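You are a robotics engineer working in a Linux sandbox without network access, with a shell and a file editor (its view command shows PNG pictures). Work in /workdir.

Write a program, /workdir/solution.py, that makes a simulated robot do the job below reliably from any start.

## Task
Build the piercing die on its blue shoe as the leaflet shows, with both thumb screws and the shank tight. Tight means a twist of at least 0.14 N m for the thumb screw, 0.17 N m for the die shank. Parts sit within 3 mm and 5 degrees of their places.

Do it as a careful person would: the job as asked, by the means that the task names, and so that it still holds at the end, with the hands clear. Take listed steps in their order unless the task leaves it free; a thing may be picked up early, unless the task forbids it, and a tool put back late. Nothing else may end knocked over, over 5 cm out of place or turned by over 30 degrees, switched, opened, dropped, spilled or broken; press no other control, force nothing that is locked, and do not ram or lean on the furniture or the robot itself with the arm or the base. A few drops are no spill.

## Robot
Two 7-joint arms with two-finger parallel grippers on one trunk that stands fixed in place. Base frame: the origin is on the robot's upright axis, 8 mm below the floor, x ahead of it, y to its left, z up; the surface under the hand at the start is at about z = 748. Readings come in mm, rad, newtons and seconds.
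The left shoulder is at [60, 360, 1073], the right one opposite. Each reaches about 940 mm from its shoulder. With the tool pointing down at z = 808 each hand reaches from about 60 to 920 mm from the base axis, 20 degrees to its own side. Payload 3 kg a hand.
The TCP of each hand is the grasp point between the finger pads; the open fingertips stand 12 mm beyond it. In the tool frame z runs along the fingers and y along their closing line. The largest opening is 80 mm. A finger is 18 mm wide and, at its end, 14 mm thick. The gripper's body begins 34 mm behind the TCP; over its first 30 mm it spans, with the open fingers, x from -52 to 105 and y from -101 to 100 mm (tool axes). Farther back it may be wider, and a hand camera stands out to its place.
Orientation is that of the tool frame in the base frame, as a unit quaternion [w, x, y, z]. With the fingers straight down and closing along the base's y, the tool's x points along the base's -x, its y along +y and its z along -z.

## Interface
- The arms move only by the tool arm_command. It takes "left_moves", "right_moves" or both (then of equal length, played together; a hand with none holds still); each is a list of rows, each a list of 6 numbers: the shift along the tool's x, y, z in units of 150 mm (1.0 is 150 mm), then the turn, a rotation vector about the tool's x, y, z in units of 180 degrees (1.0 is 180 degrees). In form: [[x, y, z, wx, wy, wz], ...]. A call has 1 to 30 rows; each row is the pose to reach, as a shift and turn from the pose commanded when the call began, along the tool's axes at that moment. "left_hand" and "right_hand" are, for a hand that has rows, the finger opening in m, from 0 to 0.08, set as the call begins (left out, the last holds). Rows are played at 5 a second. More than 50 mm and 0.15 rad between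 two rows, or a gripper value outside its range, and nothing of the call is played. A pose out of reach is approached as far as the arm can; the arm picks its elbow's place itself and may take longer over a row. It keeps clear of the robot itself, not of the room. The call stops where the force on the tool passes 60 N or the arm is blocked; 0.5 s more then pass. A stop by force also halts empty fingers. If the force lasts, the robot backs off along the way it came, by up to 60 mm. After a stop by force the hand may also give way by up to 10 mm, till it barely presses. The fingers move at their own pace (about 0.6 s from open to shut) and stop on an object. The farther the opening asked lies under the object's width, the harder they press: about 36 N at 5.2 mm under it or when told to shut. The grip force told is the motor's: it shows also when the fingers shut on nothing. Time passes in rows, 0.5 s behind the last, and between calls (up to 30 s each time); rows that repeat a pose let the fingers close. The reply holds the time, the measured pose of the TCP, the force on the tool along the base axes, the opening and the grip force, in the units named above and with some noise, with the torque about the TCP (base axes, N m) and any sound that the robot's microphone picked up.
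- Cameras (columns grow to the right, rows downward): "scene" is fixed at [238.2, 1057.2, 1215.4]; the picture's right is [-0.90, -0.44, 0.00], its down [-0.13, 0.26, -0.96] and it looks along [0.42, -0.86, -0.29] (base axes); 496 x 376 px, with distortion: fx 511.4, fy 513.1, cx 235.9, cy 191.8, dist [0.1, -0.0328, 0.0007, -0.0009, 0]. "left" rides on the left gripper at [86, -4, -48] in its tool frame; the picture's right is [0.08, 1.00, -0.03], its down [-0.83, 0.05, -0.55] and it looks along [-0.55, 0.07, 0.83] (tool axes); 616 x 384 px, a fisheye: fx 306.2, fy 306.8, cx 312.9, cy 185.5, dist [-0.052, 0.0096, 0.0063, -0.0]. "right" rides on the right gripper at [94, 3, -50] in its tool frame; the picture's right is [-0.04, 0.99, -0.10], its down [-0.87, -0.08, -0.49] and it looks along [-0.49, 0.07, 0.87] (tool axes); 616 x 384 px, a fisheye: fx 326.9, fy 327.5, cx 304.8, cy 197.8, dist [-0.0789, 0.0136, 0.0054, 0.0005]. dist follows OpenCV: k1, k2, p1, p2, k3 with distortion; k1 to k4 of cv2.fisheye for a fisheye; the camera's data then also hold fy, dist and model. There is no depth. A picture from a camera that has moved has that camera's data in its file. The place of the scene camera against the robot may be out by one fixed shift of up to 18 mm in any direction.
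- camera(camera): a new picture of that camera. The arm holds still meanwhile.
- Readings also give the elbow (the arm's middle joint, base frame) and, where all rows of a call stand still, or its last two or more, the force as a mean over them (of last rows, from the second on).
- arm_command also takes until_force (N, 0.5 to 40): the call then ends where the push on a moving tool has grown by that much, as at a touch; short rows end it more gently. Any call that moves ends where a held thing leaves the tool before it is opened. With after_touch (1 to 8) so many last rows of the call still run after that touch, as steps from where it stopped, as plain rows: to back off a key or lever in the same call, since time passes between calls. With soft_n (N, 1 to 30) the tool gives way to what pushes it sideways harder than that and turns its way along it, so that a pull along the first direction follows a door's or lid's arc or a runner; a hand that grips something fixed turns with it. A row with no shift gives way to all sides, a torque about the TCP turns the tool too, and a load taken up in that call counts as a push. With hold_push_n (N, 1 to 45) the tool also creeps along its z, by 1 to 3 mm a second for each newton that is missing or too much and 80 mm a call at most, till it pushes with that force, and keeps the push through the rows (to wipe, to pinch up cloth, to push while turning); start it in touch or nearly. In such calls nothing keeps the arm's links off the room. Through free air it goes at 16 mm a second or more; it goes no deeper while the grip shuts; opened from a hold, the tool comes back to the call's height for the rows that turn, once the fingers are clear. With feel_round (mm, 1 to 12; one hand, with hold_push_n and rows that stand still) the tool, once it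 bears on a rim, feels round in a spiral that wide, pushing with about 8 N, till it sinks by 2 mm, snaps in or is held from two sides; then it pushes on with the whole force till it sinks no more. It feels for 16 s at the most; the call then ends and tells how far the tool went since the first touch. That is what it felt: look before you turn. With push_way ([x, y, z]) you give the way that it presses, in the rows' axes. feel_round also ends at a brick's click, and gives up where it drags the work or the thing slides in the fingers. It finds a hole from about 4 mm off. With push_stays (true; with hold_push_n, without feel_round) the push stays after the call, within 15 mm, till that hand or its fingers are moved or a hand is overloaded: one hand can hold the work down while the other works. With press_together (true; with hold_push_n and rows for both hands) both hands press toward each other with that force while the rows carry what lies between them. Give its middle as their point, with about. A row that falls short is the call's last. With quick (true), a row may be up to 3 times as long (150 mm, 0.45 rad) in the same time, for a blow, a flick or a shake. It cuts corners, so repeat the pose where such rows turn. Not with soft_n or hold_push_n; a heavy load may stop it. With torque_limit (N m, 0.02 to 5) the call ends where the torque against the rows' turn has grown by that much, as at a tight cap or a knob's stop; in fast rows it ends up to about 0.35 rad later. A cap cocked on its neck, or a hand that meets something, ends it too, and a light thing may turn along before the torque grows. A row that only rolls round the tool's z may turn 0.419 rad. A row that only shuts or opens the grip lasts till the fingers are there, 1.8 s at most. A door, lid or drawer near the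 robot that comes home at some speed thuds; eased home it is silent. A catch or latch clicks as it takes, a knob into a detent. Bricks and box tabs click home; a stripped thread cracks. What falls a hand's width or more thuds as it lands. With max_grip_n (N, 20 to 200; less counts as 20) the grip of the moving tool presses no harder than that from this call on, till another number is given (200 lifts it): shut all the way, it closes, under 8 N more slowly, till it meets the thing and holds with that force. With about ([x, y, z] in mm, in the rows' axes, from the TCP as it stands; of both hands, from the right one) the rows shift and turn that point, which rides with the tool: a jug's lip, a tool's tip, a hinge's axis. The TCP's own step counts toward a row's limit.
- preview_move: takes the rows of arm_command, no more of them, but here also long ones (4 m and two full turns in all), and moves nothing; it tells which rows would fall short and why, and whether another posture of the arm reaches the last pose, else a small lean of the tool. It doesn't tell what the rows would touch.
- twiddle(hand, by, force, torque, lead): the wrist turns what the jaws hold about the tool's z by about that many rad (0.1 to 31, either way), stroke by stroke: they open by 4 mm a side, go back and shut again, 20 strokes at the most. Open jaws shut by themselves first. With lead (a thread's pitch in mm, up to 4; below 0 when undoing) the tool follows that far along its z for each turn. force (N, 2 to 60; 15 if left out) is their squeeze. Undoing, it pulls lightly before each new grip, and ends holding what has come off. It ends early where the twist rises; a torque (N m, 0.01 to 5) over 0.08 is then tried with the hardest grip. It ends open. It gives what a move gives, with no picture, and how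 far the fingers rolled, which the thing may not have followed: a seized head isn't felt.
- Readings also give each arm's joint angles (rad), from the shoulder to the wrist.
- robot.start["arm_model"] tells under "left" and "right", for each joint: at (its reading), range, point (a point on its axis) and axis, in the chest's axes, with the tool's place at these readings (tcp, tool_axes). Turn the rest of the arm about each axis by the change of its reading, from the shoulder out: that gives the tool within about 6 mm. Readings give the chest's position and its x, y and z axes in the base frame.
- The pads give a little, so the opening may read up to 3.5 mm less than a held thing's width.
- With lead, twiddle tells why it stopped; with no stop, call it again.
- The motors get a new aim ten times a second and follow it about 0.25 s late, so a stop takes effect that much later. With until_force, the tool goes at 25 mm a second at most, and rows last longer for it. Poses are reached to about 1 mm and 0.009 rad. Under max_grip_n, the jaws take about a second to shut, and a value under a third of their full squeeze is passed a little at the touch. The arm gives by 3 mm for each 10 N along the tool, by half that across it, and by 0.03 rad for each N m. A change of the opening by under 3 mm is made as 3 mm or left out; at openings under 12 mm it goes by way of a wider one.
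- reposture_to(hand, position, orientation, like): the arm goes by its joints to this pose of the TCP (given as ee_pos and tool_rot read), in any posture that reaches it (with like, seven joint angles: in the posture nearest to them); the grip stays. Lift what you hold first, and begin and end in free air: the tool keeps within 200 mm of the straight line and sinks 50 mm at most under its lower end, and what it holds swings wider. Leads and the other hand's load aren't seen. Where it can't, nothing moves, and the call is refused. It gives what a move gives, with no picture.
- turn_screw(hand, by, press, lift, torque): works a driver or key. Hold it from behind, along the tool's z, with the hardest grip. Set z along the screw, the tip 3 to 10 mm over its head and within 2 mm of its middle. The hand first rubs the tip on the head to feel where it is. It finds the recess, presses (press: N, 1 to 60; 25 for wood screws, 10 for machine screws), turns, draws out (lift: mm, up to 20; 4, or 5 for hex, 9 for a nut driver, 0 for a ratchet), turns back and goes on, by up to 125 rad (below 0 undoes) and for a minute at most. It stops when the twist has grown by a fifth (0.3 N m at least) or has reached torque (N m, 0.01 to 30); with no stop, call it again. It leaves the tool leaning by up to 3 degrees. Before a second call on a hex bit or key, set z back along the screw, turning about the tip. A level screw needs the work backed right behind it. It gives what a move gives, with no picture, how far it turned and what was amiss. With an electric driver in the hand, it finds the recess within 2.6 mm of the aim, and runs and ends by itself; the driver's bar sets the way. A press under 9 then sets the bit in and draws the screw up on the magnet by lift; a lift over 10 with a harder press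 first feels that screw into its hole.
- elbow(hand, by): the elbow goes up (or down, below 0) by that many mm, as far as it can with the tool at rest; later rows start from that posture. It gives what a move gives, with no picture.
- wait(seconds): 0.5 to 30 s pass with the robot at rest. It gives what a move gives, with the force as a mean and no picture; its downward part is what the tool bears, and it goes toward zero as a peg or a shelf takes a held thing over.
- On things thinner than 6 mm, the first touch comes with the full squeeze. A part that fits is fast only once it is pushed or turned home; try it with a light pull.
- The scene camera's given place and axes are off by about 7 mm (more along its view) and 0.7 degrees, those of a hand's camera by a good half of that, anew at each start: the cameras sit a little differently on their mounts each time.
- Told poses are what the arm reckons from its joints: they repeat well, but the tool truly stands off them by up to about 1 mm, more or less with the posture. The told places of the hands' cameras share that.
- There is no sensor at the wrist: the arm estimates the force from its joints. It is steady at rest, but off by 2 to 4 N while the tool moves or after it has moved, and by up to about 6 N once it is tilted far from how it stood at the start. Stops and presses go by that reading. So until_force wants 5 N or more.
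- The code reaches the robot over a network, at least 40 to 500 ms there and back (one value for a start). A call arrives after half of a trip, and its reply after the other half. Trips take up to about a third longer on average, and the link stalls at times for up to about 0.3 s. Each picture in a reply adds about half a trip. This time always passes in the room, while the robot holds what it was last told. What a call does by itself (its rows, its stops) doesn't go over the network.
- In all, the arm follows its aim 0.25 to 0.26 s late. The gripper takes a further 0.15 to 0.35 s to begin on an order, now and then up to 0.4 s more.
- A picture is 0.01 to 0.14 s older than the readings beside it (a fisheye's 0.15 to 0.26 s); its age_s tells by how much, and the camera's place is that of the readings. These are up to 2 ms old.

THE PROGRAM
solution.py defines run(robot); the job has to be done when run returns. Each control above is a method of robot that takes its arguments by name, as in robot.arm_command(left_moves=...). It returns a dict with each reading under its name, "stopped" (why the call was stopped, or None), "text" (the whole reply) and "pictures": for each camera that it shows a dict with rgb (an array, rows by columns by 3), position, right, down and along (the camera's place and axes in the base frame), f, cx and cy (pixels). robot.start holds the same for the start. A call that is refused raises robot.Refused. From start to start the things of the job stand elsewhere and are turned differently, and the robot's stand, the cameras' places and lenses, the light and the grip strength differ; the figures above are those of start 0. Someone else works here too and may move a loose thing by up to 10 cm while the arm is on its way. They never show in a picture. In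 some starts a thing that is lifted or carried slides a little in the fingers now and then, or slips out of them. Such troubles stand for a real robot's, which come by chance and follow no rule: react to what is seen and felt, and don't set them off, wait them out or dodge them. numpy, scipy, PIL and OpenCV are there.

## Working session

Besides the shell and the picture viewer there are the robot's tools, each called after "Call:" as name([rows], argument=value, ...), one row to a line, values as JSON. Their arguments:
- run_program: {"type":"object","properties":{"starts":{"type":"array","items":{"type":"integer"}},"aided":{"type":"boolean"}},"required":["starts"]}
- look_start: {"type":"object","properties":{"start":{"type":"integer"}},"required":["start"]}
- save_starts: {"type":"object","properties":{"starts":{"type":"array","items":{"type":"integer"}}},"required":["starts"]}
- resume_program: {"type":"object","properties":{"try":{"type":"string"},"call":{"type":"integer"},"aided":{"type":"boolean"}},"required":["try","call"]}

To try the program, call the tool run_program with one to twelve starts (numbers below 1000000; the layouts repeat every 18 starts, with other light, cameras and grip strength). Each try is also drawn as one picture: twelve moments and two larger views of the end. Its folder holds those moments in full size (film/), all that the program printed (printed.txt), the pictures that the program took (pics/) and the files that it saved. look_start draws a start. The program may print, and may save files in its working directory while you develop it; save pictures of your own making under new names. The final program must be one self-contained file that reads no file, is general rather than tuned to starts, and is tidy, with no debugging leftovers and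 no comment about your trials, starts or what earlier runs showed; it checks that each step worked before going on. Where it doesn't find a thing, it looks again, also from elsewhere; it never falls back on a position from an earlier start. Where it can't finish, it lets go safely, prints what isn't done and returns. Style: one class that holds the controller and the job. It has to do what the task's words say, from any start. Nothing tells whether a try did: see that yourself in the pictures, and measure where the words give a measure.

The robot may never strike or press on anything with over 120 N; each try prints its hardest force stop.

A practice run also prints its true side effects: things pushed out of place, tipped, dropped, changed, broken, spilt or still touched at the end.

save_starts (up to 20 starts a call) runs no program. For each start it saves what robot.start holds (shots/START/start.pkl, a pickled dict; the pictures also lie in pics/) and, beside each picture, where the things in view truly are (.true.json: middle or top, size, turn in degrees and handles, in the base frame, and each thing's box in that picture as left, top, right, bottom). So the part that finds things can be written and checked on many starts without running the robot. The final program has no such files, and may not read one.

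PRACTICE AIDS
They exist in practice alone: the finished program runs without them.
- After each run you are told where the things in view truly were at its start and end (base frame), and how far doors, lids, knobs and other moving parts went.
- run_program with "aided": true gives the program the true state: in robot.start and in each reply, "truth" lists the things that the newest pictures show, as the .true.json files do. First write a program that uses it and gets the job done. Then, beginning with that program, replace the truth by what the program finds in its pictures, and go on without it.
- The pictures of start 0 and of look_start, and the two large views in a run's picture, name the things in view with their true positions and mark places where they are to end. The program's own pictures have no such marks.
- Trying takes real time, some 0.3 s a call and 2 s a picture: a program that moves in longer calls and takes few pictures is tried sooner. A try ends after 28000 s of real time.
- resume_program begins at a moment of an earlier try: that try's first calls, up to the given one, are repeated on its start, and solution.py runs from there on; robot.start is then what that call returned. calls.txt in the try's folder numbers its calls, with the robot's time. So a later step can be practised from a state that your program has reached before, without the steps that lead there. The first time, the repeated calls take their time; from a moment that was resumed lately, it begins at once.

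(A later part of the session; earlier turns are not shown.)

```bash
cd /workdir && cat dev/p7*.py dev/p8*.py
```

```text
    # ------------------------------------------------------------------------ choosing a grip

    def fingertip_height(self, tools, gap):
        corners = lattice((-9, 9), (-gap / 2 - 14, gap / 2 + 14), (-7, FINGERTIP))
        return tools[..., 2, 3] + (tools[..., 2, :3] @ corners.T).min(-1)

    def is_handy(self, kind, tools, gap, floor):
        """Whether the fingers close about level, point down steeply enough and stay off a floor."""
        return ((np.abs(tools[..., 2, 1]) < (0.1 if SHAPES[kind].round else 0.6)) & (tools[..., 2, 2] < -0.58)
                & (self.fingertip_height(tools, gap) > floor + 1))

    def plan(self, part, start, goal, hands=HANDS, without=()):
        """The best hand and grip that serve both ends of a move; each end has a pose and a floor."""
        obstacles = self.obstacles([part, *without])
        lying = max(abs(end.pose[2, 2]) for end in (start, goal)) < 0.5
        for grips in (square_grips, skew_grips)[:1 + lying]:
            plans = [self.plan_with(hand, part.kind, family, (start, goal), obstacles)
                     for hand, family in product(hands, grips(part.kind, self.scale))]
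            if any(plans):
                return min(filter(None, plans), key=lambda plan: plan.cost)
        return None

    def plan_with(self, hand, kind, family, ends, obstacles):
        def best_of(group):
            """The few best grips of a group that are handy at both ends, by end and turn of the part."""
            tools = np.stack([end.pose @ turns @ group[0][:, None] for end in ends], 1)
            handy = self.is_handy(kind, tools, family.width, np.array([[end.floor] for end in ends]))
            best = np.flatnonzero(handy.any(2).all(1))[:GRIPS_PER_SLANT]
            return tools[best], handy[best], group[1][best]

        def with_room(end, i):
            return self.cheapest(strains[i, end], lambda j: self.crowding(hand, tools[i, end, j], bodies[end], obstacles))

        turns = symmetries(kind)
        bodies = hand_points(family.opening), hand_points(family.width + RELEASE_OPENING)
        tools, handy, costs = map(np.concatenate, zip(*map(best_of, family.groups)))
        strains = np.where(handy, self.strain(hand, tools), np.inf)
        least = strains.min(2).sum(1)
        i, cost = self.cheapest(costs + least, lambda i: with_room(0, i)[1] + with_room(1, i)[1] - least[i])
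        if i is None:
            return None
        pick, place = (tools[i, end, with_room(end, i)[0]] for end in (0, 1))
        return Record(hand=hand, width=family.width, opening=family.opening, pick=pick, place=place, cost=cost)

    # ------------------------------------------------------------------------ picking

    def landmarks(self, thing):
        """Points of a thing that a picture of it should show."""
        points = placed(thing.pose, np.vstack(solids(thing.kind, self.scale)))[::3]
        return points[points[:, 2] > points[:, 2].max() - 30]

    def stereo(self, hand, points, like=None, heights=(100, 125, 155, 190)):
        first = self.look(hand, points, heights=heights, like=like)
        return [first, self.look(hand, points, heights=heights, like=like, beside=first)]

    def inspect(self, hand, part, like=None):
        """Measures a loose part from close by; it is taken for lost where it is not seen."""
        views = self.stereo(hand, self.landmarks(part), like)
        expected, least = part.pose, 0.45
        if not self.is_sunk(part):
            part.pose = None
            here = Record(area=around(expected[:3, 3], 130), floor=part.floor, ground=part.ground, thing=None)
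            self.find_parts(views, [here], [part])
        if part.pose is None:
            part.pose, least = expected, 0.65
        if SHAPES[part.kind].plain and part.pose[:3, 2] @ expected[:3, 2] < -0.5:
            part.pose = tilted(part.kind, part.pose, self.scale, (np.pi, 0, 0))
        self.confirm(part, views, (3, 1.5, 0.7, 0.4), least)
        return views

    def is_sunk(self, part):
        """Whether a part stands in a hole."""
        return placed(part.pose, np.vstack(solids(part.kind, self.scale)))[:, 2].min() < part.floor - 5

    def in_rack(self, part):
        return part.pose[2, 2] > 0.99 and self.is_sunk(part)

    def confirm(self, part, views, windows, least=0.45):
        views = self.bare(views, self.landmarks(part)[:, 2].max(), part.ground, [part])
        result = self.fit_resting(views, part.kind, part.pose, part.floor - 1, windows)
        self.note('confirm', part.kind, result.support, np.array(result.supports), result.pose[:3, 3], result.pose[:3, 3] - part.pose[:3, 3])
        part.pose = result.pose
        if result.support < least or result.supports[-1] < 0.35:
            part.last, part.pose = part.pose[:3, 3], None
            raise Failure(f'the {part.kind} is no longer where it was')

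    def pick(self, part, goal, plan):
        """Takes a part with a grip that suits its goal and lifts it clear."""
        hand = plan.hand
        views = self.inspect(hand, part, plan.pick)
        plan = self.plan(part, part, goal, [hand])
        if plan is None:
            raise Failure(f'no grip serves the {part.kind} as it lies')
        width = part.width = plan.width
        part.grip = np.linalg.inv(plan.pick) @ part.pose
        self.note('plan', part.kind, hand, plan.cost, part.grip[:3, 3], plan.pick[:3, 2], plan.place[:3, 2])
        rise = self.landmarks(part)[:, 2].max() - self.fingertip_height(plan.pick, width)
        self.reach(hand, shifted(plan.pick, (rise + 25) * UP))
        self.confirm(part, views + [self.picture(hand)], (1.5, 0.7, 0.4))
        self.set_gap(hand, plan.opening)
        for height, tolerance in ((rise + 3, 1), (0, 0.6)):
            self.settle(hand, part.grip[:3, 3], part.pose[:3, 3] + height * UP, tolerance)
            if placed(self.tool(hand), part.grip[:3, 3])[2] > part.pose[2, 3] + height + 1.5:
                raise Failure(f'the fingers met something over the {part.kind}')
        part.grip[[0, 2], 3] = (np.linalg.inv(self.tool(hand)) @ part.pose)[[0, 2], 3]
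        self.set_gap(hand, 0)
        self.note('grip', self.gap(hand), width, part.grip[:3, 3], self.force(hand))
        if not width - 4 < self.gap(hand) < plan.opening - PICK_OPENING + 1:
            self.set_gap(hand, plan.opening)
            raise Failure(f'the fingers did not get the {part.kind}')
        self.held[hand] = part
        self.shift(hand, 35 * UP, step=8)

    def release(self, hand):
        part, self.held[hand] = self.held[hand], None
        self.set_gap(hand, max(part.width, self.gap(hand)) + RELEASE_OPENING)
        self.withdraw(hand)

    def withdraw(self, hand):
        """Rises until there is room for the open hand; an empty hand then opens."""
        body, obstacles = np.vstack([hand_points(40), hand_points(80), self.load_points(hand)]), self.obstacles()
        rises = (rise for rise in range(40, 160, 10)
                 if self.clearance(hand, shifted(self.tool(hand), rise * UP), body, obstacles) > 14)
        self.shift(hand, next(rises, 160) * UP, step=15)
        if self.held[hand] is None:
            self.set_gap(hand, 80)

    def place_pose(self, hand, goal):
        """The best pose of the tool that puts the held part at a goal."""
        part = self.held[hand]
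        tools = goal.pose @ symmetries(part.kind) @ np.linalg.inv(part.grip)
        gap = part.width + RELEASE_OPENING
        handy = self.is_handy(part.kind, tools, gap, goal.floor - 1.5)
        return self.choose_pose([hand], tools, gap, np.where(handy, 0, np.inf))[1]

    def carry_over(self, hand, goal, height):
        for _ in range(4):
            if self.travel(hand, shifted(self.place_pose(hand, goal), height * UP)):
                return
        raise Failure(f'the {hand} arm does not get the {self.held[hand].kind} to its place')

    def measure_grip(self, hand, view):
        """Corrects how the held part sits in the fingers, by the least slide that explains a picture."""
        part = self.held[hand]
        view = Record(**{**vars(view), 'free': np.ones_like(view.free)})

        def fitted(down, turn, freedom):
            pose = shifted(view.tool @ frame(rotation([0, turn, 0])) @ part.grip, -down * UP)
            spread = np.array([2 * freedom, 0.4, 2 * freedom, 0.003, 0.06 * freedom, 0.005, 0])
            result = fit([view], part.kind, pose, self.scale, view.tool, spread, (1.5, 0.7, 0.4))
            result.merit = result.support - 0.015 * abs(down) - 0.6 * abs(turn)
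            return result

        expected = fitted(0, 0, 0.15)
        slid = max((fitted(down, turn, 1) for down, turn in product((0, 3, 6, -3), (0, 0.1, -0.1, 0.2, -0.2))),
                   key=lambda result: result.merit)
        self.note('in hand', part.kind, expected.support, slid.support, (np.linalg.inv(view.tool) @ slid.pose)[:3, 3] - part.grip[:3, 3], np.degrees(rotvec(view.tool[:3, :3].T @ slid.pose[:3, :3] @ part.grip[:3, :3].T))[1])
        if slid.merit > max(expected.support + 0.25, 0.55):
            part.grip = np.linalg.inv(view.tool) @ slid.pose

    # ------------------------------------------------------------------------ making room

    def free_spots(self, part, keep_clear=(), tilts=None):
        """Places on the bench that have room for a part: the two handiest for each way it can rest."""
        shape, here, middle = SHAPES[part.kind], part.pose[:3, 3], self.shoe.pose[1, 3]
        grid = lattice(span(440, 830, 15), span(min(here[1], middle - 400), max(here[1], middle + 420), 15), [self.level])
        obstacles = np.array([*self.obstacles([part]), *keep_clear])
        to_tall = plan_distance(grid, obstacles[obstacles[:, 6] > self.level + 45]).min(1)
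        strains = {hand: np.minimum(self.strain(hand, frame(DOWN, grid)), 3) for hand in HANDS}
        handy = strains[self.nearer_hand(here)] + norm(grid - here) / 400 - ramp(to_tall, 40, 140)
        spots, body = [], np.vstack(solids(part.kind, self.scale))[::3]
        if not shape.round:
            body = np.vstack([body, np.unique(body * (1, 0, 0), axis=0)])
        for tilt in tilts or steady_tilts(part.kind):
            for yaw in np.radians(range(0, 360, 45) if tilt else [0] if shape.round else range(0, 180, 45)):
                room = np.min([np.minimum(plan_distance(grid + point, obstacles).min(1), self.inland(grid + point) - 15)
                               for point in placed(resting_pose(part.kind, tilt, self.scale, 0, 0, 0, yaw), body)], 0)
                costs = np.where(room > 12, handy + 2 * (1 - ramp(room, 12, 50)), np.inf)
                for i in {costs.argmin(), (costs + sum(strains.values())).argmin()} if room.max() > 12 else ():
                    spots.append(Record(pose=resting_pose(part.kind, tilt, self.scale, *grid[i], yaw), floor=self.level))
        return spots

    def stopover(self, part, goal, keep_clear=()):
        """The best place to put a part down on its way to a goal, with the plan that takes it there."""
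        best = None
        for spot in self.free_spots(part, keep_clear):
            there = self.plan(part, part, spot)
            onward = there and self.plan(part, spot, goal or spot)
            if onward and (best is None or there.cost + onward.cost < best.cost):
                best = Record(spot=spot, plan=there, cost=there.cost + onward.cost, onward=onward.cost)
        return best

    def set_down(self, hand, spot):
        part = self.held[hand]
        self.carry_over(hand, spot, 25)
        if not self.lower(hand, 33):
            raise Failure(f'the {part.kind} does not come to rest on the bench')
        part.pose, part.floor, part.ground = spot.pose, self.level, []
        self.note('set down', part.kind, spot.pose[:3, 3], placed(self.tool(hand), part.grip[:3, 3]) - spot.pose[:3, 3])
        self.release(hand)

    def put_aside(self, hand):
        """Puts down what a hand holds, in any way that its grip allows."""
        part = self.held[hand]
        spots = self.free_spots(part) + self.free_spots(part, tilts=[0])
        for spot in spots + [Record(pose=spot.pose, floor=spot.floor - 10) for spot in spots]:
            with suppress(Failure):
                if self.held[hand] is not None:
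                    self.set_down(hand, spot)
        if self.held[hand] is not None:
            raise Failure(f'there is no place to put the {part.kind} down')

    def relay(self, part, stopover):
        self.pick(part, stopover.spot, stopover.plan)
        self.set_down(stopover.plan.hand, stopover.spot)

    def locate(self, hand, slab):
        """Finds a slab on the bench anew, near where it was."""
        for heights in ((150, 185, 220), (250, 290)):
            if self.recognise(slab, self.stereo(hand, self.landmarks(slab), heights=heights)):
                return
        raise Failure(f'the {slab.kind} is not found')

    def recognise(self, slab, views):
        old = slab.pose
        for pose in self.likely_poses(slab, views):
            self.carry_along(slab, pose)
            if self.measure_slab(slab, views, (7, 4, 2, 1, 0.5)):
                self.note('located', slab.kind, slab.pose[:3, 3] - old[:3, 3], np.degrees(wrap(heading(slab.pose[:3, 0]) - heading(old[:3, 0]))))
                return True
        return False

    def carry_along(self, slab, pose):
        """Gives a slab a new pose; what is joined to it moves with it."""
        die = [self.shoe, *(seat.part for seat in self.seats if seat.part)]
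        rack = [self.block, *(part for part in self.loose_parts() if part.pose is not None and self.in_rack(part))]
        motion = pose @ np.linalg.inv(slab.pose)
        for thing in next(group for group in (die, rack, [slab]) if any(slab is thing for thing in group)):
            thing.pose, thing.missed = motion @ thing.pose, False

    def touch_pose(self, slab, hands=HANDS):
        """The hand, pose and opening with which the fingertips stand just over a slab's top."""
        length, width = SHAPES[slab.kind].size[:2] * self.scale
        gap = max(width - 40, 0)
        options = lattice(np.linspace(-0.5, 0.5, 5) * (length - width), np.radians(np.arange(0, 360, 10)),
                          np.radians(np.arange(-50, 51, 5)))
        rots = np.array([attitude(yaw, lean) for _, yaw, lean in options])
        tips = np.c_[-9 * np.sign(rots[:, 2, 0].round(6)), np.zeros(len(rots)), np.full(len(rots), FINGERTIP)]
        tools = frame(rots, placed(slab.pose, options * (1, 0, 0) + 8 * UP) - np.einsum('nij,nj->ni', rots, tips))
        return *self.choose_pose(hands, tools, gap, np.abs(options) @ (0.012, 0, 1.5)), gap

    def rub(self, slab, way):
        """Draws a slab along way, in its own axes, with the fingertips pressed on its top."""
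        step = slab.pose[:3, :3] @ unit(way) * min(norm(way) + 5, 90)
        hand, tool, gap = self.touch_pose(slab)
        self.note('rub', hand, tool[:3, 3], tool[:3, 2], step)
        self.reach(hand, shifted(tool, 12 * UP))
        self.set_gap(hand, gap)
        self.lower(hand, 25)
        rows = [self.aim[hand]] * 5 + self.route(hand, [shifted(self.aim[hand], step)], 4)
        self.press(hand, 33 if slab is self.shoe else 24, rows)
        self.withdraw(hand)
        return hand, step

    def outline(self, slab):
        return placed(slab.pose, rim(*SHAPES[slab.kind].size[:2] * self.scale / 2, 15))

    def shove(self, slab, axis, way, turn, by):
        """Moves a slab about along way, in its own axes, and turns it a little, by pushing a side of the slab by."""
        half = SHAPES[by.kind].size[:2] * self.scale / 2
        normal = np.sign(way[axis]) * np.eye(3)[axis]
        askew = np.clip(way * (normal == 0) / abs(way[axis]), -SHOVE_SKEW, SHOVE_SKEW)
        ahead, step = (slab.pose[:3, :3] @ v for v in (normal, min(abs(way[axis]) + 2, 70) * (normal + askew)))
        fixtures = [row for thing in (self.block, self.leaflet) for row in prisms(thing.kind, thing.pose, self.scale)]
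        if plan_distance(self.outline(slab) + step, fixtures).min() < 6:
            raise Failure(f'the way of the {slab.kind} is barred')
        leans = np.radians(np.arange(-55, 46, 2.5))
        edge = placed(by.pose, -(half[axis] + 2) * normal)
        contacts = edge - 7 * UP + 7 * np.outer(np.tan(np.minimum(leans, 0)), ahead)
        tools = frame(np.array([attitude(heading(ahead), lean) for lean in leans]), contacts) @ frame(pos=(9, 0, -FINGERTIP))
        tools, gap = np.vstack([tools, tools @ frame(spin(np.pi))]), np.clip(2 * half[1 - axis] - 42, 0, 80)
        hand, tool = self.choose_pose(HANDS, tools, gap, np.tile(np.abs(leans), 2), step, [by])
        self.note('shove', hand, axis, way, tool[:3, 3], tool[:3, 2], tool[:3, 0])
        self.reach(hand, shifted(tool, 35 * UP - 5 * ahead))
        self.set_gap(hand, gap)
        if not self.lower(hand, 35):
            end = frame(spin(np.clip(turn, -norm(step) / 400, norm(step) / 400)), edge + step) @ shifted(tool, -edge)
            self.move(hand, shifted(tool, 2 * ahead), shifted(end, 2 * ahead), step=4, until_force=40)
            self.note('shoved', self.force(hand))
            self.shift(hand, -10 * ahead)
        self.withdraw(hand)
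        return hand, step

    def drag(self, slab, target, tolerance, rubbing):
        """Slides a slab to a target pose: by its top while that holds, else by pushing its sides."""
        hand, expected = self.nearer_hand(slab.pose[:3, 3]), 0
        tops = [(0, seat.part) for seat in self.seats if seat.kind == 'top plate' and seat.part and slab is self.shoe]
        sides = [(0, slab), *tops, (1, slab)]
        for _ in range(14):
            before = slab.pose[:3, 3]
            self.locate(hand, slab)
            rubbing = rubbing and norm(slab.pose[:3, 3] - before) >= 0.5 * expected
            left = np.linalg.inv(slab.pose) @ target
            way, turn = left[:3, 3] * (1, 1, 0), heading(left[:3, 0])
            needed = np.abs(way[:2]) > (8 + SHOVE_SKEW * abs(way[1]), 8)
            ways = [partial(self.shove, slab, axis, way, turn, by) for axis, by in sides if needed[axis]]
            ways.insert(0 if rubbing else len(ways), partial(self.rub, slab, way))
            for push in ways if norm(way) > tolerance else ():
                with suppress(Failure):
                    self.note('push', push.func.__name__, push.args[1:3])
                    hand, step = push()
                    expected = norm(step)
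                    break
            else:
                break
        self.note('SLID', slab.kind, way, np.degrees(turn))
        if norm(way) > tolerance + 20:
            raise Failure(f'the {slab.kind} does not slide to its place')

    def remoteness(self, points):
        """For each hand, a cost of working at points; it grows with the lean that they call for."""
        distance = np.array([norm(points[..., :2] - self.shoulder[hand][:2]) for hand in HANDS])
        return (np.maximum(distance - 755, 0) / 35) ** 2

    def slide(self, slab, shifts, costs, surcharge=lambda i: 0):
        """Slides a slab by the best one of some shifts, after clearing its way of loose parts."""
        outline = self.outline(slab)
        swept = [outline + share * shifts[:, None] for share in np.linspace(0.1, 1, 10)]

        def comes_near(thing, margin):
            rows = prisms(thing.kind, thing.pose, self.scale)[:4]
            nearest = np.min([plan_distance(stage, rows).min((1, 2)) for stage in swept], 0)
            return nearest < min(margin, plan_distance(outline, rows).min() - 3)

        costs = costs + norm(shifts) / 40 + 100 * (self.inland(swept[-1]).min(1) < min(30, self.inland(outline).min()))
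        costs += 100 * sum(comes_near(thing, 35) for thing in (self.shoe, self.block, self.leaflet) if thing is not slab)
        crossed = [(part, comes_near(part, 18)) for part in self.loose_parts() if part is not slab]
        best, cost = self.cheapest(costs + 2.5 * sum(near for _, near in crossed), surcharge)
        if best is None:
            raise Failure(f'there is no way to slide the {slab.kind}')
        self.note('site', slab.kind, shifts[best], cost, slab.pose[:3, 3] + shifts[best])
        lane = [row[:5] + (20, row[6]) for share in np.linspace(0, 1, 6)
                for row in prisms(slab.kind, shifted(slab.pose, share * shifts[best]), self.scale)]
        self.clear_away([part for part, near in crossed if near[best]], lane)
        if norm(shifts[best]) > 12:
            self.drag(slab, shifted(slab.pose, shifts[best]), 12, True)

    def clear_away(self, parts, area):
        for part in sorted(parts, key=lambda part: -part.pose[2, 3]):
            stopover = self.stopover(part, None, area)
            if stopover is None:
                self.free_up(part)
                raise Failure(f'the {part.kind} is still in the way')
            self.relay(part, stopover)

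    def free_up(self, part):
        """Makes room for gripping a part: a slab is slid, and the neighbours of a round part are put aside."""
        if not SHAPES[part.kind].round:
            shifts = lattice(np.arange(-260, 61, 20), np.arange(-200, 201, 20))

            def grip_cost(i):
                spot = Record(pose=shifted(part.pose, shifts[i]), floor=self.level)
                plan = self.plan(part, spot, spot)
                return plan.cost - 1 if plan else np.inf

            remote = self.remoteness(part.pose[:3, 3] + shifts).min(0)
            return self.slide(part, shifts, np.where(norm(shifts) > 25, remote, np.inf), grip_cost)
        others = [other for other in self.loose_parts() if other is not part]
        plan = self.plan(part, part, part, without=others)
        if plan is None:
            raise Failure(f'no hand gets at the {part.kind}')
        body = hand_points(plan.opening)
        self.clear_away([other for other in others if other.pose[2, 3] > part.pose[2, 3] and self.clearance(
            plan.hand, plan.pick, body, np.array(prisms(other.kind, other.pose, self.scale))) < 8],
                        [(*part.pose[:2, 3], 0, 0, 0, 170, self.level)])

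    def bring_shoe_near(self):
        """Slides the shoe to where the hands get each part to its seat with the least ado."""
        shifts = lattice(np.arange(-240, 41, 10), np.arange(-200, 201, 10))
        sideways, forward, _ = np.abs(shifts @ self.shoe.pose[:3, :3]).T
        costs = 4 * ramp(sideways - SHOVE_SKEW * forward, 15, 45)
        for part in self.loose_parts():
            places = [(*seat.place, 0) for seat in self.seats if seat.kind == part.kind]
            seats = placed(self.shoe.pose, np.array(places) * self.scale) + shifts[:, None]
            at_seats, at_part = self.remoteness(seats), self.remoteness(part.pose[:3, 3])
            at_part = np.where(at_part > 7, 100, at_part)[:, None] * (at_part > at_part.min())[:, None]
            direct = (at_seats.max(2) * (1 if SHAPES[part.kind].round else 3) + at_part).min(0)
            costs += np.minimum(direct, 15 if self.in_rack(part) else 4)
            costs += 100 * (at_seats.min(0).max(1) > 0.6) * (part.kind not in ('post', 'spring'))
            if part.kind == 'screw':
                for post in self.loose_parts('post'):
                    costs += 10 * (1 - ramp(norm((seats - post.pose[:3, 3])[..., :2]).min(1), 120, 140))
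        self.slide(self.shoe, shifts, costs)
```

```bash
cd /workdir && cat dev/p9*.py dev/debug.py dev/t_job.py dev/t_slip.py
```

```text
    # ------------------------------------------------------------------------ fitting parts

    def base_of(self, seat):
        return next(thing for thing in self.things if thing.kind == seat.base)

    def seat_pose(self, seat, above=0.):
        return self.base_of(seat).pose @ frame(pos=np.r_[seat.place, seat.top + above] * self.scale)

    def goal_of(self, seat):
        return Record(pose=self.seat_pose(seat, seat.short), floor=self.base_of(seat).pose[2, 3])

    def open_seats(self):
        """The empty seats of the leaflet's present step."""
        empty = [seat for seat in self.seats if seat.part is None]
        return [seat for seat in empty if seat.kind == empty[0].kind]

    def occupy(self, seat, part):
        part.seat, seat.part, part.pose = seat, part, self.seat_pose(seat)

    def vacate(self, seat, pose):
        """Counts a seat's part as loose again, at a pose or else as lost."""
        part, base = seat.part, self.base_of(seat)
        part.last, part.pose, part.seat, seat.part = part.pose[:3, 3], pose, None, None
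        part.floor, part.ground = base.pose[2, 3], ['blue', SHAPES[base.kind].colour]

    def view_slab(self, hand, slab, like):
        """Looks at a slab of the die and measures it; gives the pictures."""
        for _ in range(2):
            holes = placed(slab.pose, SHAPES[slab.kind].holes * (1.1, 1.1, 0))
            views = self.stereo(hand, holes, like, (110, 140, 175, 210, 250))
            if self.measure_slab(slab, views):
                return views
            self.locate(hand, self.shoe)
        raise Failure(f'the {slab.kind} is not seen in its place')

    def measure_slab(self, slab, views, windows=(4, 2, 1, 0.5)):
        """Measures a slab that is about where it is thought to be; False where it is not seen."""
        views = [Record(**{**vars(view), 'free': self.free_part(view, slab.pose[2, 3])}) for view in views]
        sag = self.level + SHAPES['shoe'].length * self.scale - self.shoe.pose[2, 3]
        result = self.fit_resting(views, slab.kind, shifted(slab.pose, sag * UP), 0, windows)
        self.note('slab', slab.kind, result.support, result.pose[:3, 3], result.pose[:3, 3] - slab.pose[:3, 3], np.degrees(heading(result.pose[:3, 1])))
        if result.support > 0.62:
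            self.carry_along(slab, result.pose)
        return result.support > 0.62

    def work_in(self, hand, seat, views):
        """Works the held part into or over its seat; False where it does not enter."""
        part, base = self.held[hand], self.base_of(seat)
        length = SHAPES[part.kind].length * self.scale
        entry = (seat.meet - seat.top) * self.scale + length
        self.carry_over(hand, self.goal_of(seat), entry + 20 - seat.short)
        view, grip = self.picture(hand), part.grip
        self.measure_slab(base, views + [view], (2, 1, 0.5))
        self.measure_grip(hand, view)
        if part.grip is not grip:
            self.carry_over(hand, self.goal_of(seat), entry + 20 - seat.short)
        foot, home = placed(part.grip, -length * UP), self.seat_pose(seat)[:3, 3] - length * UP

        def left_over():
            return placed(self.tool(hand), foot)[2] - home[2]

        self.settle(hand, foot, home + (entry + 3) * UP)
        self.lower(hand, left_over() + 4)
        self.note('touch', part.kind, 'left', left_over(), 'of', entry, placed(self.tool(hand), foot) - home, self.force(hand))
        for force in (12, 20, 30):
            if left_over() > seat.short + force / 10:
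                self.wring(hand, force, foot, (0.26, 0.16, 0.06) if SHAPES[part.kind].round else (0.015,))
                self.note('wrung', force, placed(self.tool(hand), foot) - home, self.force(hand))
            if left_over() > entry - 3 and force < 30:
                self.press(hand, force, feel_round=force / 6)
                self.note('felt', placed(self.tool(hand), foot) - home, self.force(hand))
            if entry - 3 > left_over() > seat.short + 12:
                self.lower(hand, left_over())
        if left_over() < min(entry - 4, seat.short + 8):
            self.carry_along(base, shifted(base.pose, (placed(self.tool(hand), foot) - home) * (1, 1, 0)))
            seat.proud = left_over()
            return True
        self.withdraw(hand)
        return False

    def insert(self, hand, seat, views):
        part = self.held[hand]
        if not self.work_in(hand, seat, views):
            views = self.view_slab(hand, self.base_of(seat), self.aim[hand])
            if not self.work_in(hand, seat, views):
                raise Failure(f'the {part.kind} does not find its seat')
        self.occupy(seat, part)
        self.release(hand)
        self.check_seat(hand, seat)

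    def upright_pose(self, point, gap):
        tools = frame(np.array([attitude(yaw) for yaw in np.radians(np.arange(0, 360, 10))]), point)
        return self.choose_pose(HANDS, tools, gap)

    def press_home(self, seat):
        """Presses a part down with the closed fingertips and feels that it sits at its height."""
        tip, top = FINGERTIP * UP, self.seat_pose(seat)[:3, 3]
        hand, tool = self.upright_pose(top + (FINGERTIP + 3) * UP, 0)
        self.reach(hand, shifted(tool, 25 * UP))
        self.set_gap(hand, 0)
        self.lower(hand, 30)
        for force in (15, 30, 42):
            self.press(hand, force)
            proud = placed(self.tool(hand), tip)[2] - top[2]
            self.note('pressed', force, proud, self.force(hand))
            if proud < 1.5:
                break
        self.withdraw(hand)
        if proud > max(6, seat.proud - 1):      # it is jammed, and is best taken out and set in anew
            self.vacate(seat, shifted(seat.part.pose, proud * UP))
        seat.proud = proud
        if proud > 2.5:
            raise Failure(f'the {seat.kind} stands {proud:.0f} mm proud')

    def turn_head(self, hand, seat, **options):
        """Turns a screw's head between the fingers; True where the twist rose."""
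        height = seat.part.pose[2, 3] + 5 - self.tool(hand)[2, 3]
        self.shift(hand, height * UP, until_force=10)
        self.reading = self.robot.twiddle(hand=hand, lead=THREAD_PITCH * self.scale, **options)
        self.aim[hand] = self.tool(hand)
        self.note('tw', options, self.tool(hand)[:3, 3] - seat.part.pose[:3, 3], self.reading['stopped'], self.reading['fingers rolled'], self.reading['strokes'], self.spy_on(hand, seat))
        return any(words in (self.reading['stopped'] or '') for words in ('twist', 'too hard'))

    def tighten(self, seat):
        """Runs a screw down lightly, then tightens it by a short turn, which cannot swing the shoe round."""
        part, gap = seat.part, grip_width(seat.kind, self.scale) + PICK_OPENING
        hand, tool = self.upright_pose(part.pose[:3, 3] + 5 * UP, gap)
        self.view_slab(hand, self.base_of(seat), tool)
        self.reach(hand, frame(tool[:3, :3], part.pose[:3, 3] + 35 * UP))
        self.set_gap(hand, gap)
        self.settle(hand, np.zeros(3), part.pose[:3, 3] + 5 * UP)
        torques = iter(TIGHT[seat.kind] * (1.05 + 0.6 ** np.arange(1, 11)))     # weak fingers slip at the higher ones
        tight = any(self.turn_head(hand, seat, by=31, force=20, torque=0.1)
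                    and self.turn_head(hand, seat, by=0.5, force=60, torque=next(torques)) for _ in range(10))
        self.withdraw(hand)
        if not tight:
            raise Failure(f'the {seat.kind} does not get tight')
        seat.proud = 0
        self.view_slab(hand, self.base_of(seat), tool)
        self.check_seat(hand, seat)
        if seat.proud > 2.5:
            raise Failure(f'the {seat.kind} is tight but stands {seat.proud:.0f} mm proud')

    def seen_proud(self, seat, views):
        """How high pictures show a part over its seat, and how well they show it there."""
        part, floor = seat.part, self.base_of(seat).pose[2, 3]
        result = self.fit_upright(self.bare(views, part.pose[2, 3], [], [part]), part.kind, part.pose, floor, seat.short + 10)
        return result.pose[2, 3] - part.pose[2, 3], result.support

    def check_seat(self, hand, seat):
        """Looks whether a part stands in its seat, and how high; it is taken for lost where it does not."""
        part = seat.part
        proud, support = self.seen_proud(seat, [self.picture(hand)])
        if support < 0.65:
            proud, support = self.seen_proud(seat, self.stereo(hand, self.landmarks(part)))
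        self.note('SEATED', part.kind, support, proud, seat.proud, [round(t['foot_top_z'][1] - part.pose[2, 3], 1) for t in self.robot.truth or [] if norm(np.array(t['centre'][:2]) - part.pose[:2, 3]) < 4 and part.kind in t['name']])
        if support < 0.45:
            self.vacate(seat, None)
            raise Failure(f'the {part.kind} is not in its seat')
        seat.proud = max(seat.proud, proud)

    # ------------------------------------------------------------------------ the job

    def choose_part(self, seat):
        """The handiest part for a seat, and its plan; one that has fallen goes first."""
        def cost(plan):
            return plan.cost if plan else np.inf

        def ease(pose):
            lying = Record(pose=pose, floor=part.floor)
            return cost(self.plan(part, lying, self.goal_of(seat))), cost(self.plan(part, lying, lying))

        parts = self.loose_parts(seat.kind)
        parts = [part for part in parts if part.last is not None and part.floor > self.level + 2] or parts
        for part in parts:
            if SHAPES[part.kind].plain and abs(part.pose[2, 2]) < 0.5:      # either end may be its top
                part.pose = min((part.pose, tilted(part.kind, part.pose, self.scale, (np.pi, 0, 0))), key=ease)
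        return min(((part, self.plan(part, part, self.goal_of(seat))) for part in parts), key=lambda option: cost(option[1]))

    def fill(self, seat):
        """Brings the handiest part of the right kind to a seat, by way of the bench if need be."""
        goal = self.goal_of(seat)
        for relays in range(4):
            part, plan = self.choose_part(seat)
            stopover = None
            if plan is None or (plan.cost > 3.5 and not relays and not self.in_rack(part)):
                stopover = self.stopover(part, goal)
                self.note('relay?', part.kind, plan and plan.cost, stopover and (stopover.cost, stopover.onward))
            if stopover and (plan is None or stopover.onward < plan.cost - 1):
                self.relay(part, stopover)
            elif plan:
                views = self.view_slab(plan.hand, self.base_of(seat), plan.place)
                self.pick(part, goal, plan)
                return self.insert(plan.hand, seat, views)
            else:
                self.free_up(part)
        raise Failure(f'no grip brings the {seat.kind} to its seat')

    def complete(self, seat):
        if seat.part is None:
            self.fill(seat)
        if seat.kind in TIGHT:
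            self.tighten(seat)
        elif seat.proud > 1.2 and seat.kind != 'spring':
            self.press_home(seat)

    def find_lost(self):
        """Searches for the parts whose place is not known: where they were last, then everywhere."""
        def search(points, **wishes):
            for point in points:
                if self.lost_parts():
                    self.search_at(point, **wishes)

        for part in self.loose_parts():
            if part.missed and part.pose is not None:
                self.note('MISSED', part.kind)
                part.last, part.pose = part.pose[:3, 3], None
        search([part.last for part in self.lost_parts() if part.last is not None], heights=(170, 200, 240, 280))
        for aside in (70, -70, 0):
            if self.lost_parts():
                self.search_bench(self.overview(aside), 0.6)
            search(self.hiding_places() if aside > 0 else ())
        if self.lost_parts():
            raise Failure(f'the {self.lost_parts()[0].kind} is not found')

    def let_go(self):
        """Gets the hands clear of the work and empty."""
        for hand in HANDS:
            if hand not in self.parked:
                self.withdraw(hand)
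            if self.held[hand] is not None:
                self.put_aside(hand)

    def attempt(self, step, *arguments, tries=8):
        """Does a step; after a failure it clears the hands, finds what got lost and starts over."""
        for tried in range(tries):
            try:
                if tried:
                    self.let_go()
                if self.bench is not None:
                    self.find_lost()
                return step(*arguments)
            except (Failure, self.robot.Refused) as failure:
                self.note('FAILURE', failure)
                if tried == tries - 1:
                    raise

    def run(self):
        done = 0
        try:
            self.attempt(self.survey, tries=2)
            self.checkpoint('survey')
            home = self.shoe.pose
            self.attempt(self.bring_shoe_near)
            for seat in self.seats[:LAST]:
                self.checkpoint(seat.kind)
                self.attempt(self.complete, seat)
                done += 1
            self.attempt(self.drag, self.shoe, home, 22, False, tries=2)
        except (Failure, self.robot.Refused) as failure:
            print(f'Stopped: {failure}. Not done:', ', '.join(seat.kind for seat in self.seats[done:]) or 'putting the die back')
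            with suppress(Failure, self.robot.Refused):
                self.let_go()
        with suppress(Failure):
            for hand in HANDS:
                self.park(hand)

# ======== debug harness (not in the final file)
import pickle, time, traceback
np.set_printoptions(precision=2, suppress=True, linewidth=200)
_LOG = open('log.txt', 'w'); _T0 = time.time()
def _fmt(a):
    if isinstance(a, (float, np.floating)): return f'{a:.3f}'
    return str(a)
def _note(self, *a):
    print(f'[{self.robot.n} t{self.reading["time"]:.0f} r{time.time()-_T0:.0f}]', *map(_fmt, a), file=_LOG, flush=True)
DieBuilder.note = _note
class Spy:
    def __init__(s, robot):
        s.r = robot; s.start = robot.start; s.Refused = robot.Refused; s.n = 0; s.truth = robot.start.get('truth')
        s.f = open('trace.txt', 'w')
    def __getattr__(s, name):
        def call(**kw):
            r = getattr(s.r, name)(**kw); s.n += 1
            if 'truth' in r: s.truth = r['truth']
            if isinstance(s.truth, dict): s.truth = s.truth.get('things')
            h = kw.get('hand') or ('left' if 'left_moves' in kw else 'right')
            o = {k: (len(v) if k.endswith('moves') else v) for k, v in kw.items()}
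            extra = [l for l in r['text'].split('\n') if l.split(':')[0] not in s.start and 'joints allow' not in l and 'mean force' not in l and 'so far' not in l]
            st = '' if name in ('camera', 'preview_move') else f"t{r['time']} {r[h+'_ee_pos']} F{r[h+'_contact_force']} M{r[h+'_moment']} gap {r[h+'_finger_gap']} {r[h+'_gripper_force']} q7 {r[h+'_joint angles'][6]}"
            print(s.n, name, o, st, ' | '.join(e[:230] for e in extra), file=s.f, flush=True)
            return r
        return call
_picture = DieBuilder.picture
def _pic(self, hand):
    v = _picture(self, hand); v.n = self.robot.n
    import os; os.makedirs('v', exist_ok=True)
    state = {k: x for k, x in vars(self).items() if k not in ('robot', 'latest')}
    d = {k: x for k, x in vars(v).items() if k not in ('free', 'shades', 'colours')}
    d['rgb'] = cv2.imencode('.png', v.rgb)[1]
    pickle.dump((d, state, self.robot.truth), open(f'v/{v.n:04d}.pkl', 'wb'))
    return v
DieBuilder.picture = _pic

def _checkpoint(self, name):
    import os; os.makedirs('c', exist_ok=True)
    state = {k: x for k, x in vars(self).items() if k not in ('robot', 'latest')}
    pickle.dump((self.robot.n, state), open(f'c/{self.robot.n:04d}.pkl', 'wb'))
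    self.note('CHECKPOINT', name)
DieBuilder.checkpoint = _checkpoint
def _restore(robot, blob):
    import base64, zlib
    n, state = pickle.loads(zlib.decompress(base64.b64decode(blob)))
    b = DieBuilder.__new__(DieBuilder); vars(b).update(state)
    b.robot = Spy(robot); b.robot.n = n; b.robot.start = state['reading']; b.latest = {}
    for h in HANDS: b.picture(h)
    return b
RESUME = None
def _spy_on(self, hand, seat):
    self.picture(hand)
    return [(t['name'][:5], t['centre'][:2], round(t['foot_top_z'][1] - seat.part.pose[2, 3], 1), t['yaw']) for t in self.robot.truth or [] if (seat.kind in t['name'] and norm(np.array(t['centre'][:2]) - seat.part.pose[:2, 3]) < 15) or seat.base in t['name']]
DieBuilder.spy_on = _spy_on
def run(robot):
    b = DieBuilder(Spy(robot))
    try:
        b.run()
    except Exception:
        b.note(traceback.format_exc())
LAST = 99
LAST = 99
_rng = np.random.default_rng()
_play, _pick = DieBuilder.play, DieBuilder.pick
P = {'post': 0.6, 'die plate': 0.5, 'punch': 0.5, 'dowel': 0.45}
def pick2(self, part, goal, plan):
    self.slip = int(_rng.integers(4, 26)) if not getattr(part, 'slipped', 0) and _rng.random() < P.get(part.kind, 0.4) else None
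    _pick(self, part, goal, plan)
def play2(self, hand, poses, **options):
    part = self.held[hand]
    if part is not None and not options and getattr(self, 'slip', None) is not None:
        k = self.slip; self.slip -= len(poses)
        if self.slip < 0:
            self.slip = None; part.slipped = 1
            if k: _play(self, hand, poses[:k])
            _play(self, hand, poses[k:k + 4], **{hand + '_hand': (part.width + 8) / 1000})
            self.note('INJECT', part.kind, self.tool(hand)[:3, 3], placed(self.tool(hand), self.load_points(hand))[:, 2].min() - self.level)
            self.set_gap(hand, 0); self.set_gap(hand, 0)
    return _play(self, hand, poses, **options)
DieBuilder.play, DieBuilder.pick = play2, pick2
DieBuilder.tighten = lambda self, seat: None
def run(robot):
    b = DieBuilder(Spy(robot))
    try:
        b.attempt(b.survey, tries=2); b.checkpoint('survey'); home = b.shoe.pose
        def guarded(step, *a):
            try:
                b.attempt(step, *a, tries=4); return True
            except (Failure, robot.Refused) as f:
                b.note('GIVEUP', f)
                with suppress(Failure): b.let_go()
                b.parts = [p for p in b.parts if p.pose is not None]
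        guarded(b.bring_shoe_near) or guarded(b.bring_shoe_near)
        for seat in b.seats:
            if any(s.part is None and (s.kind == seat.base or (s.kind, seat.kind) in (('post', 'spring'), ('spring', 'punch plate'))) for s in b.seats) or not b.loose_parts(seat.kind): continue
            b.checkpoint(seat.kind); guarded(b.complete, seat)
        _shove = DieBuilder.shove
        def shove(self, slab, axis, way, turn, by):
            if axis == 0 and by is slab and b.seats[-2].part: raise Failure('x')
            return _shove(self, slab, axis, way, turn, by)
        DieBuilder.shove = shove
        guarded(b.drag, b.shoe, home, 22, False)
    except Exception:
        b.note(traceback.format_exc())
    import resource; b.note('MEM', resource.getrusage(0).ru_maxrss // 1000)
```

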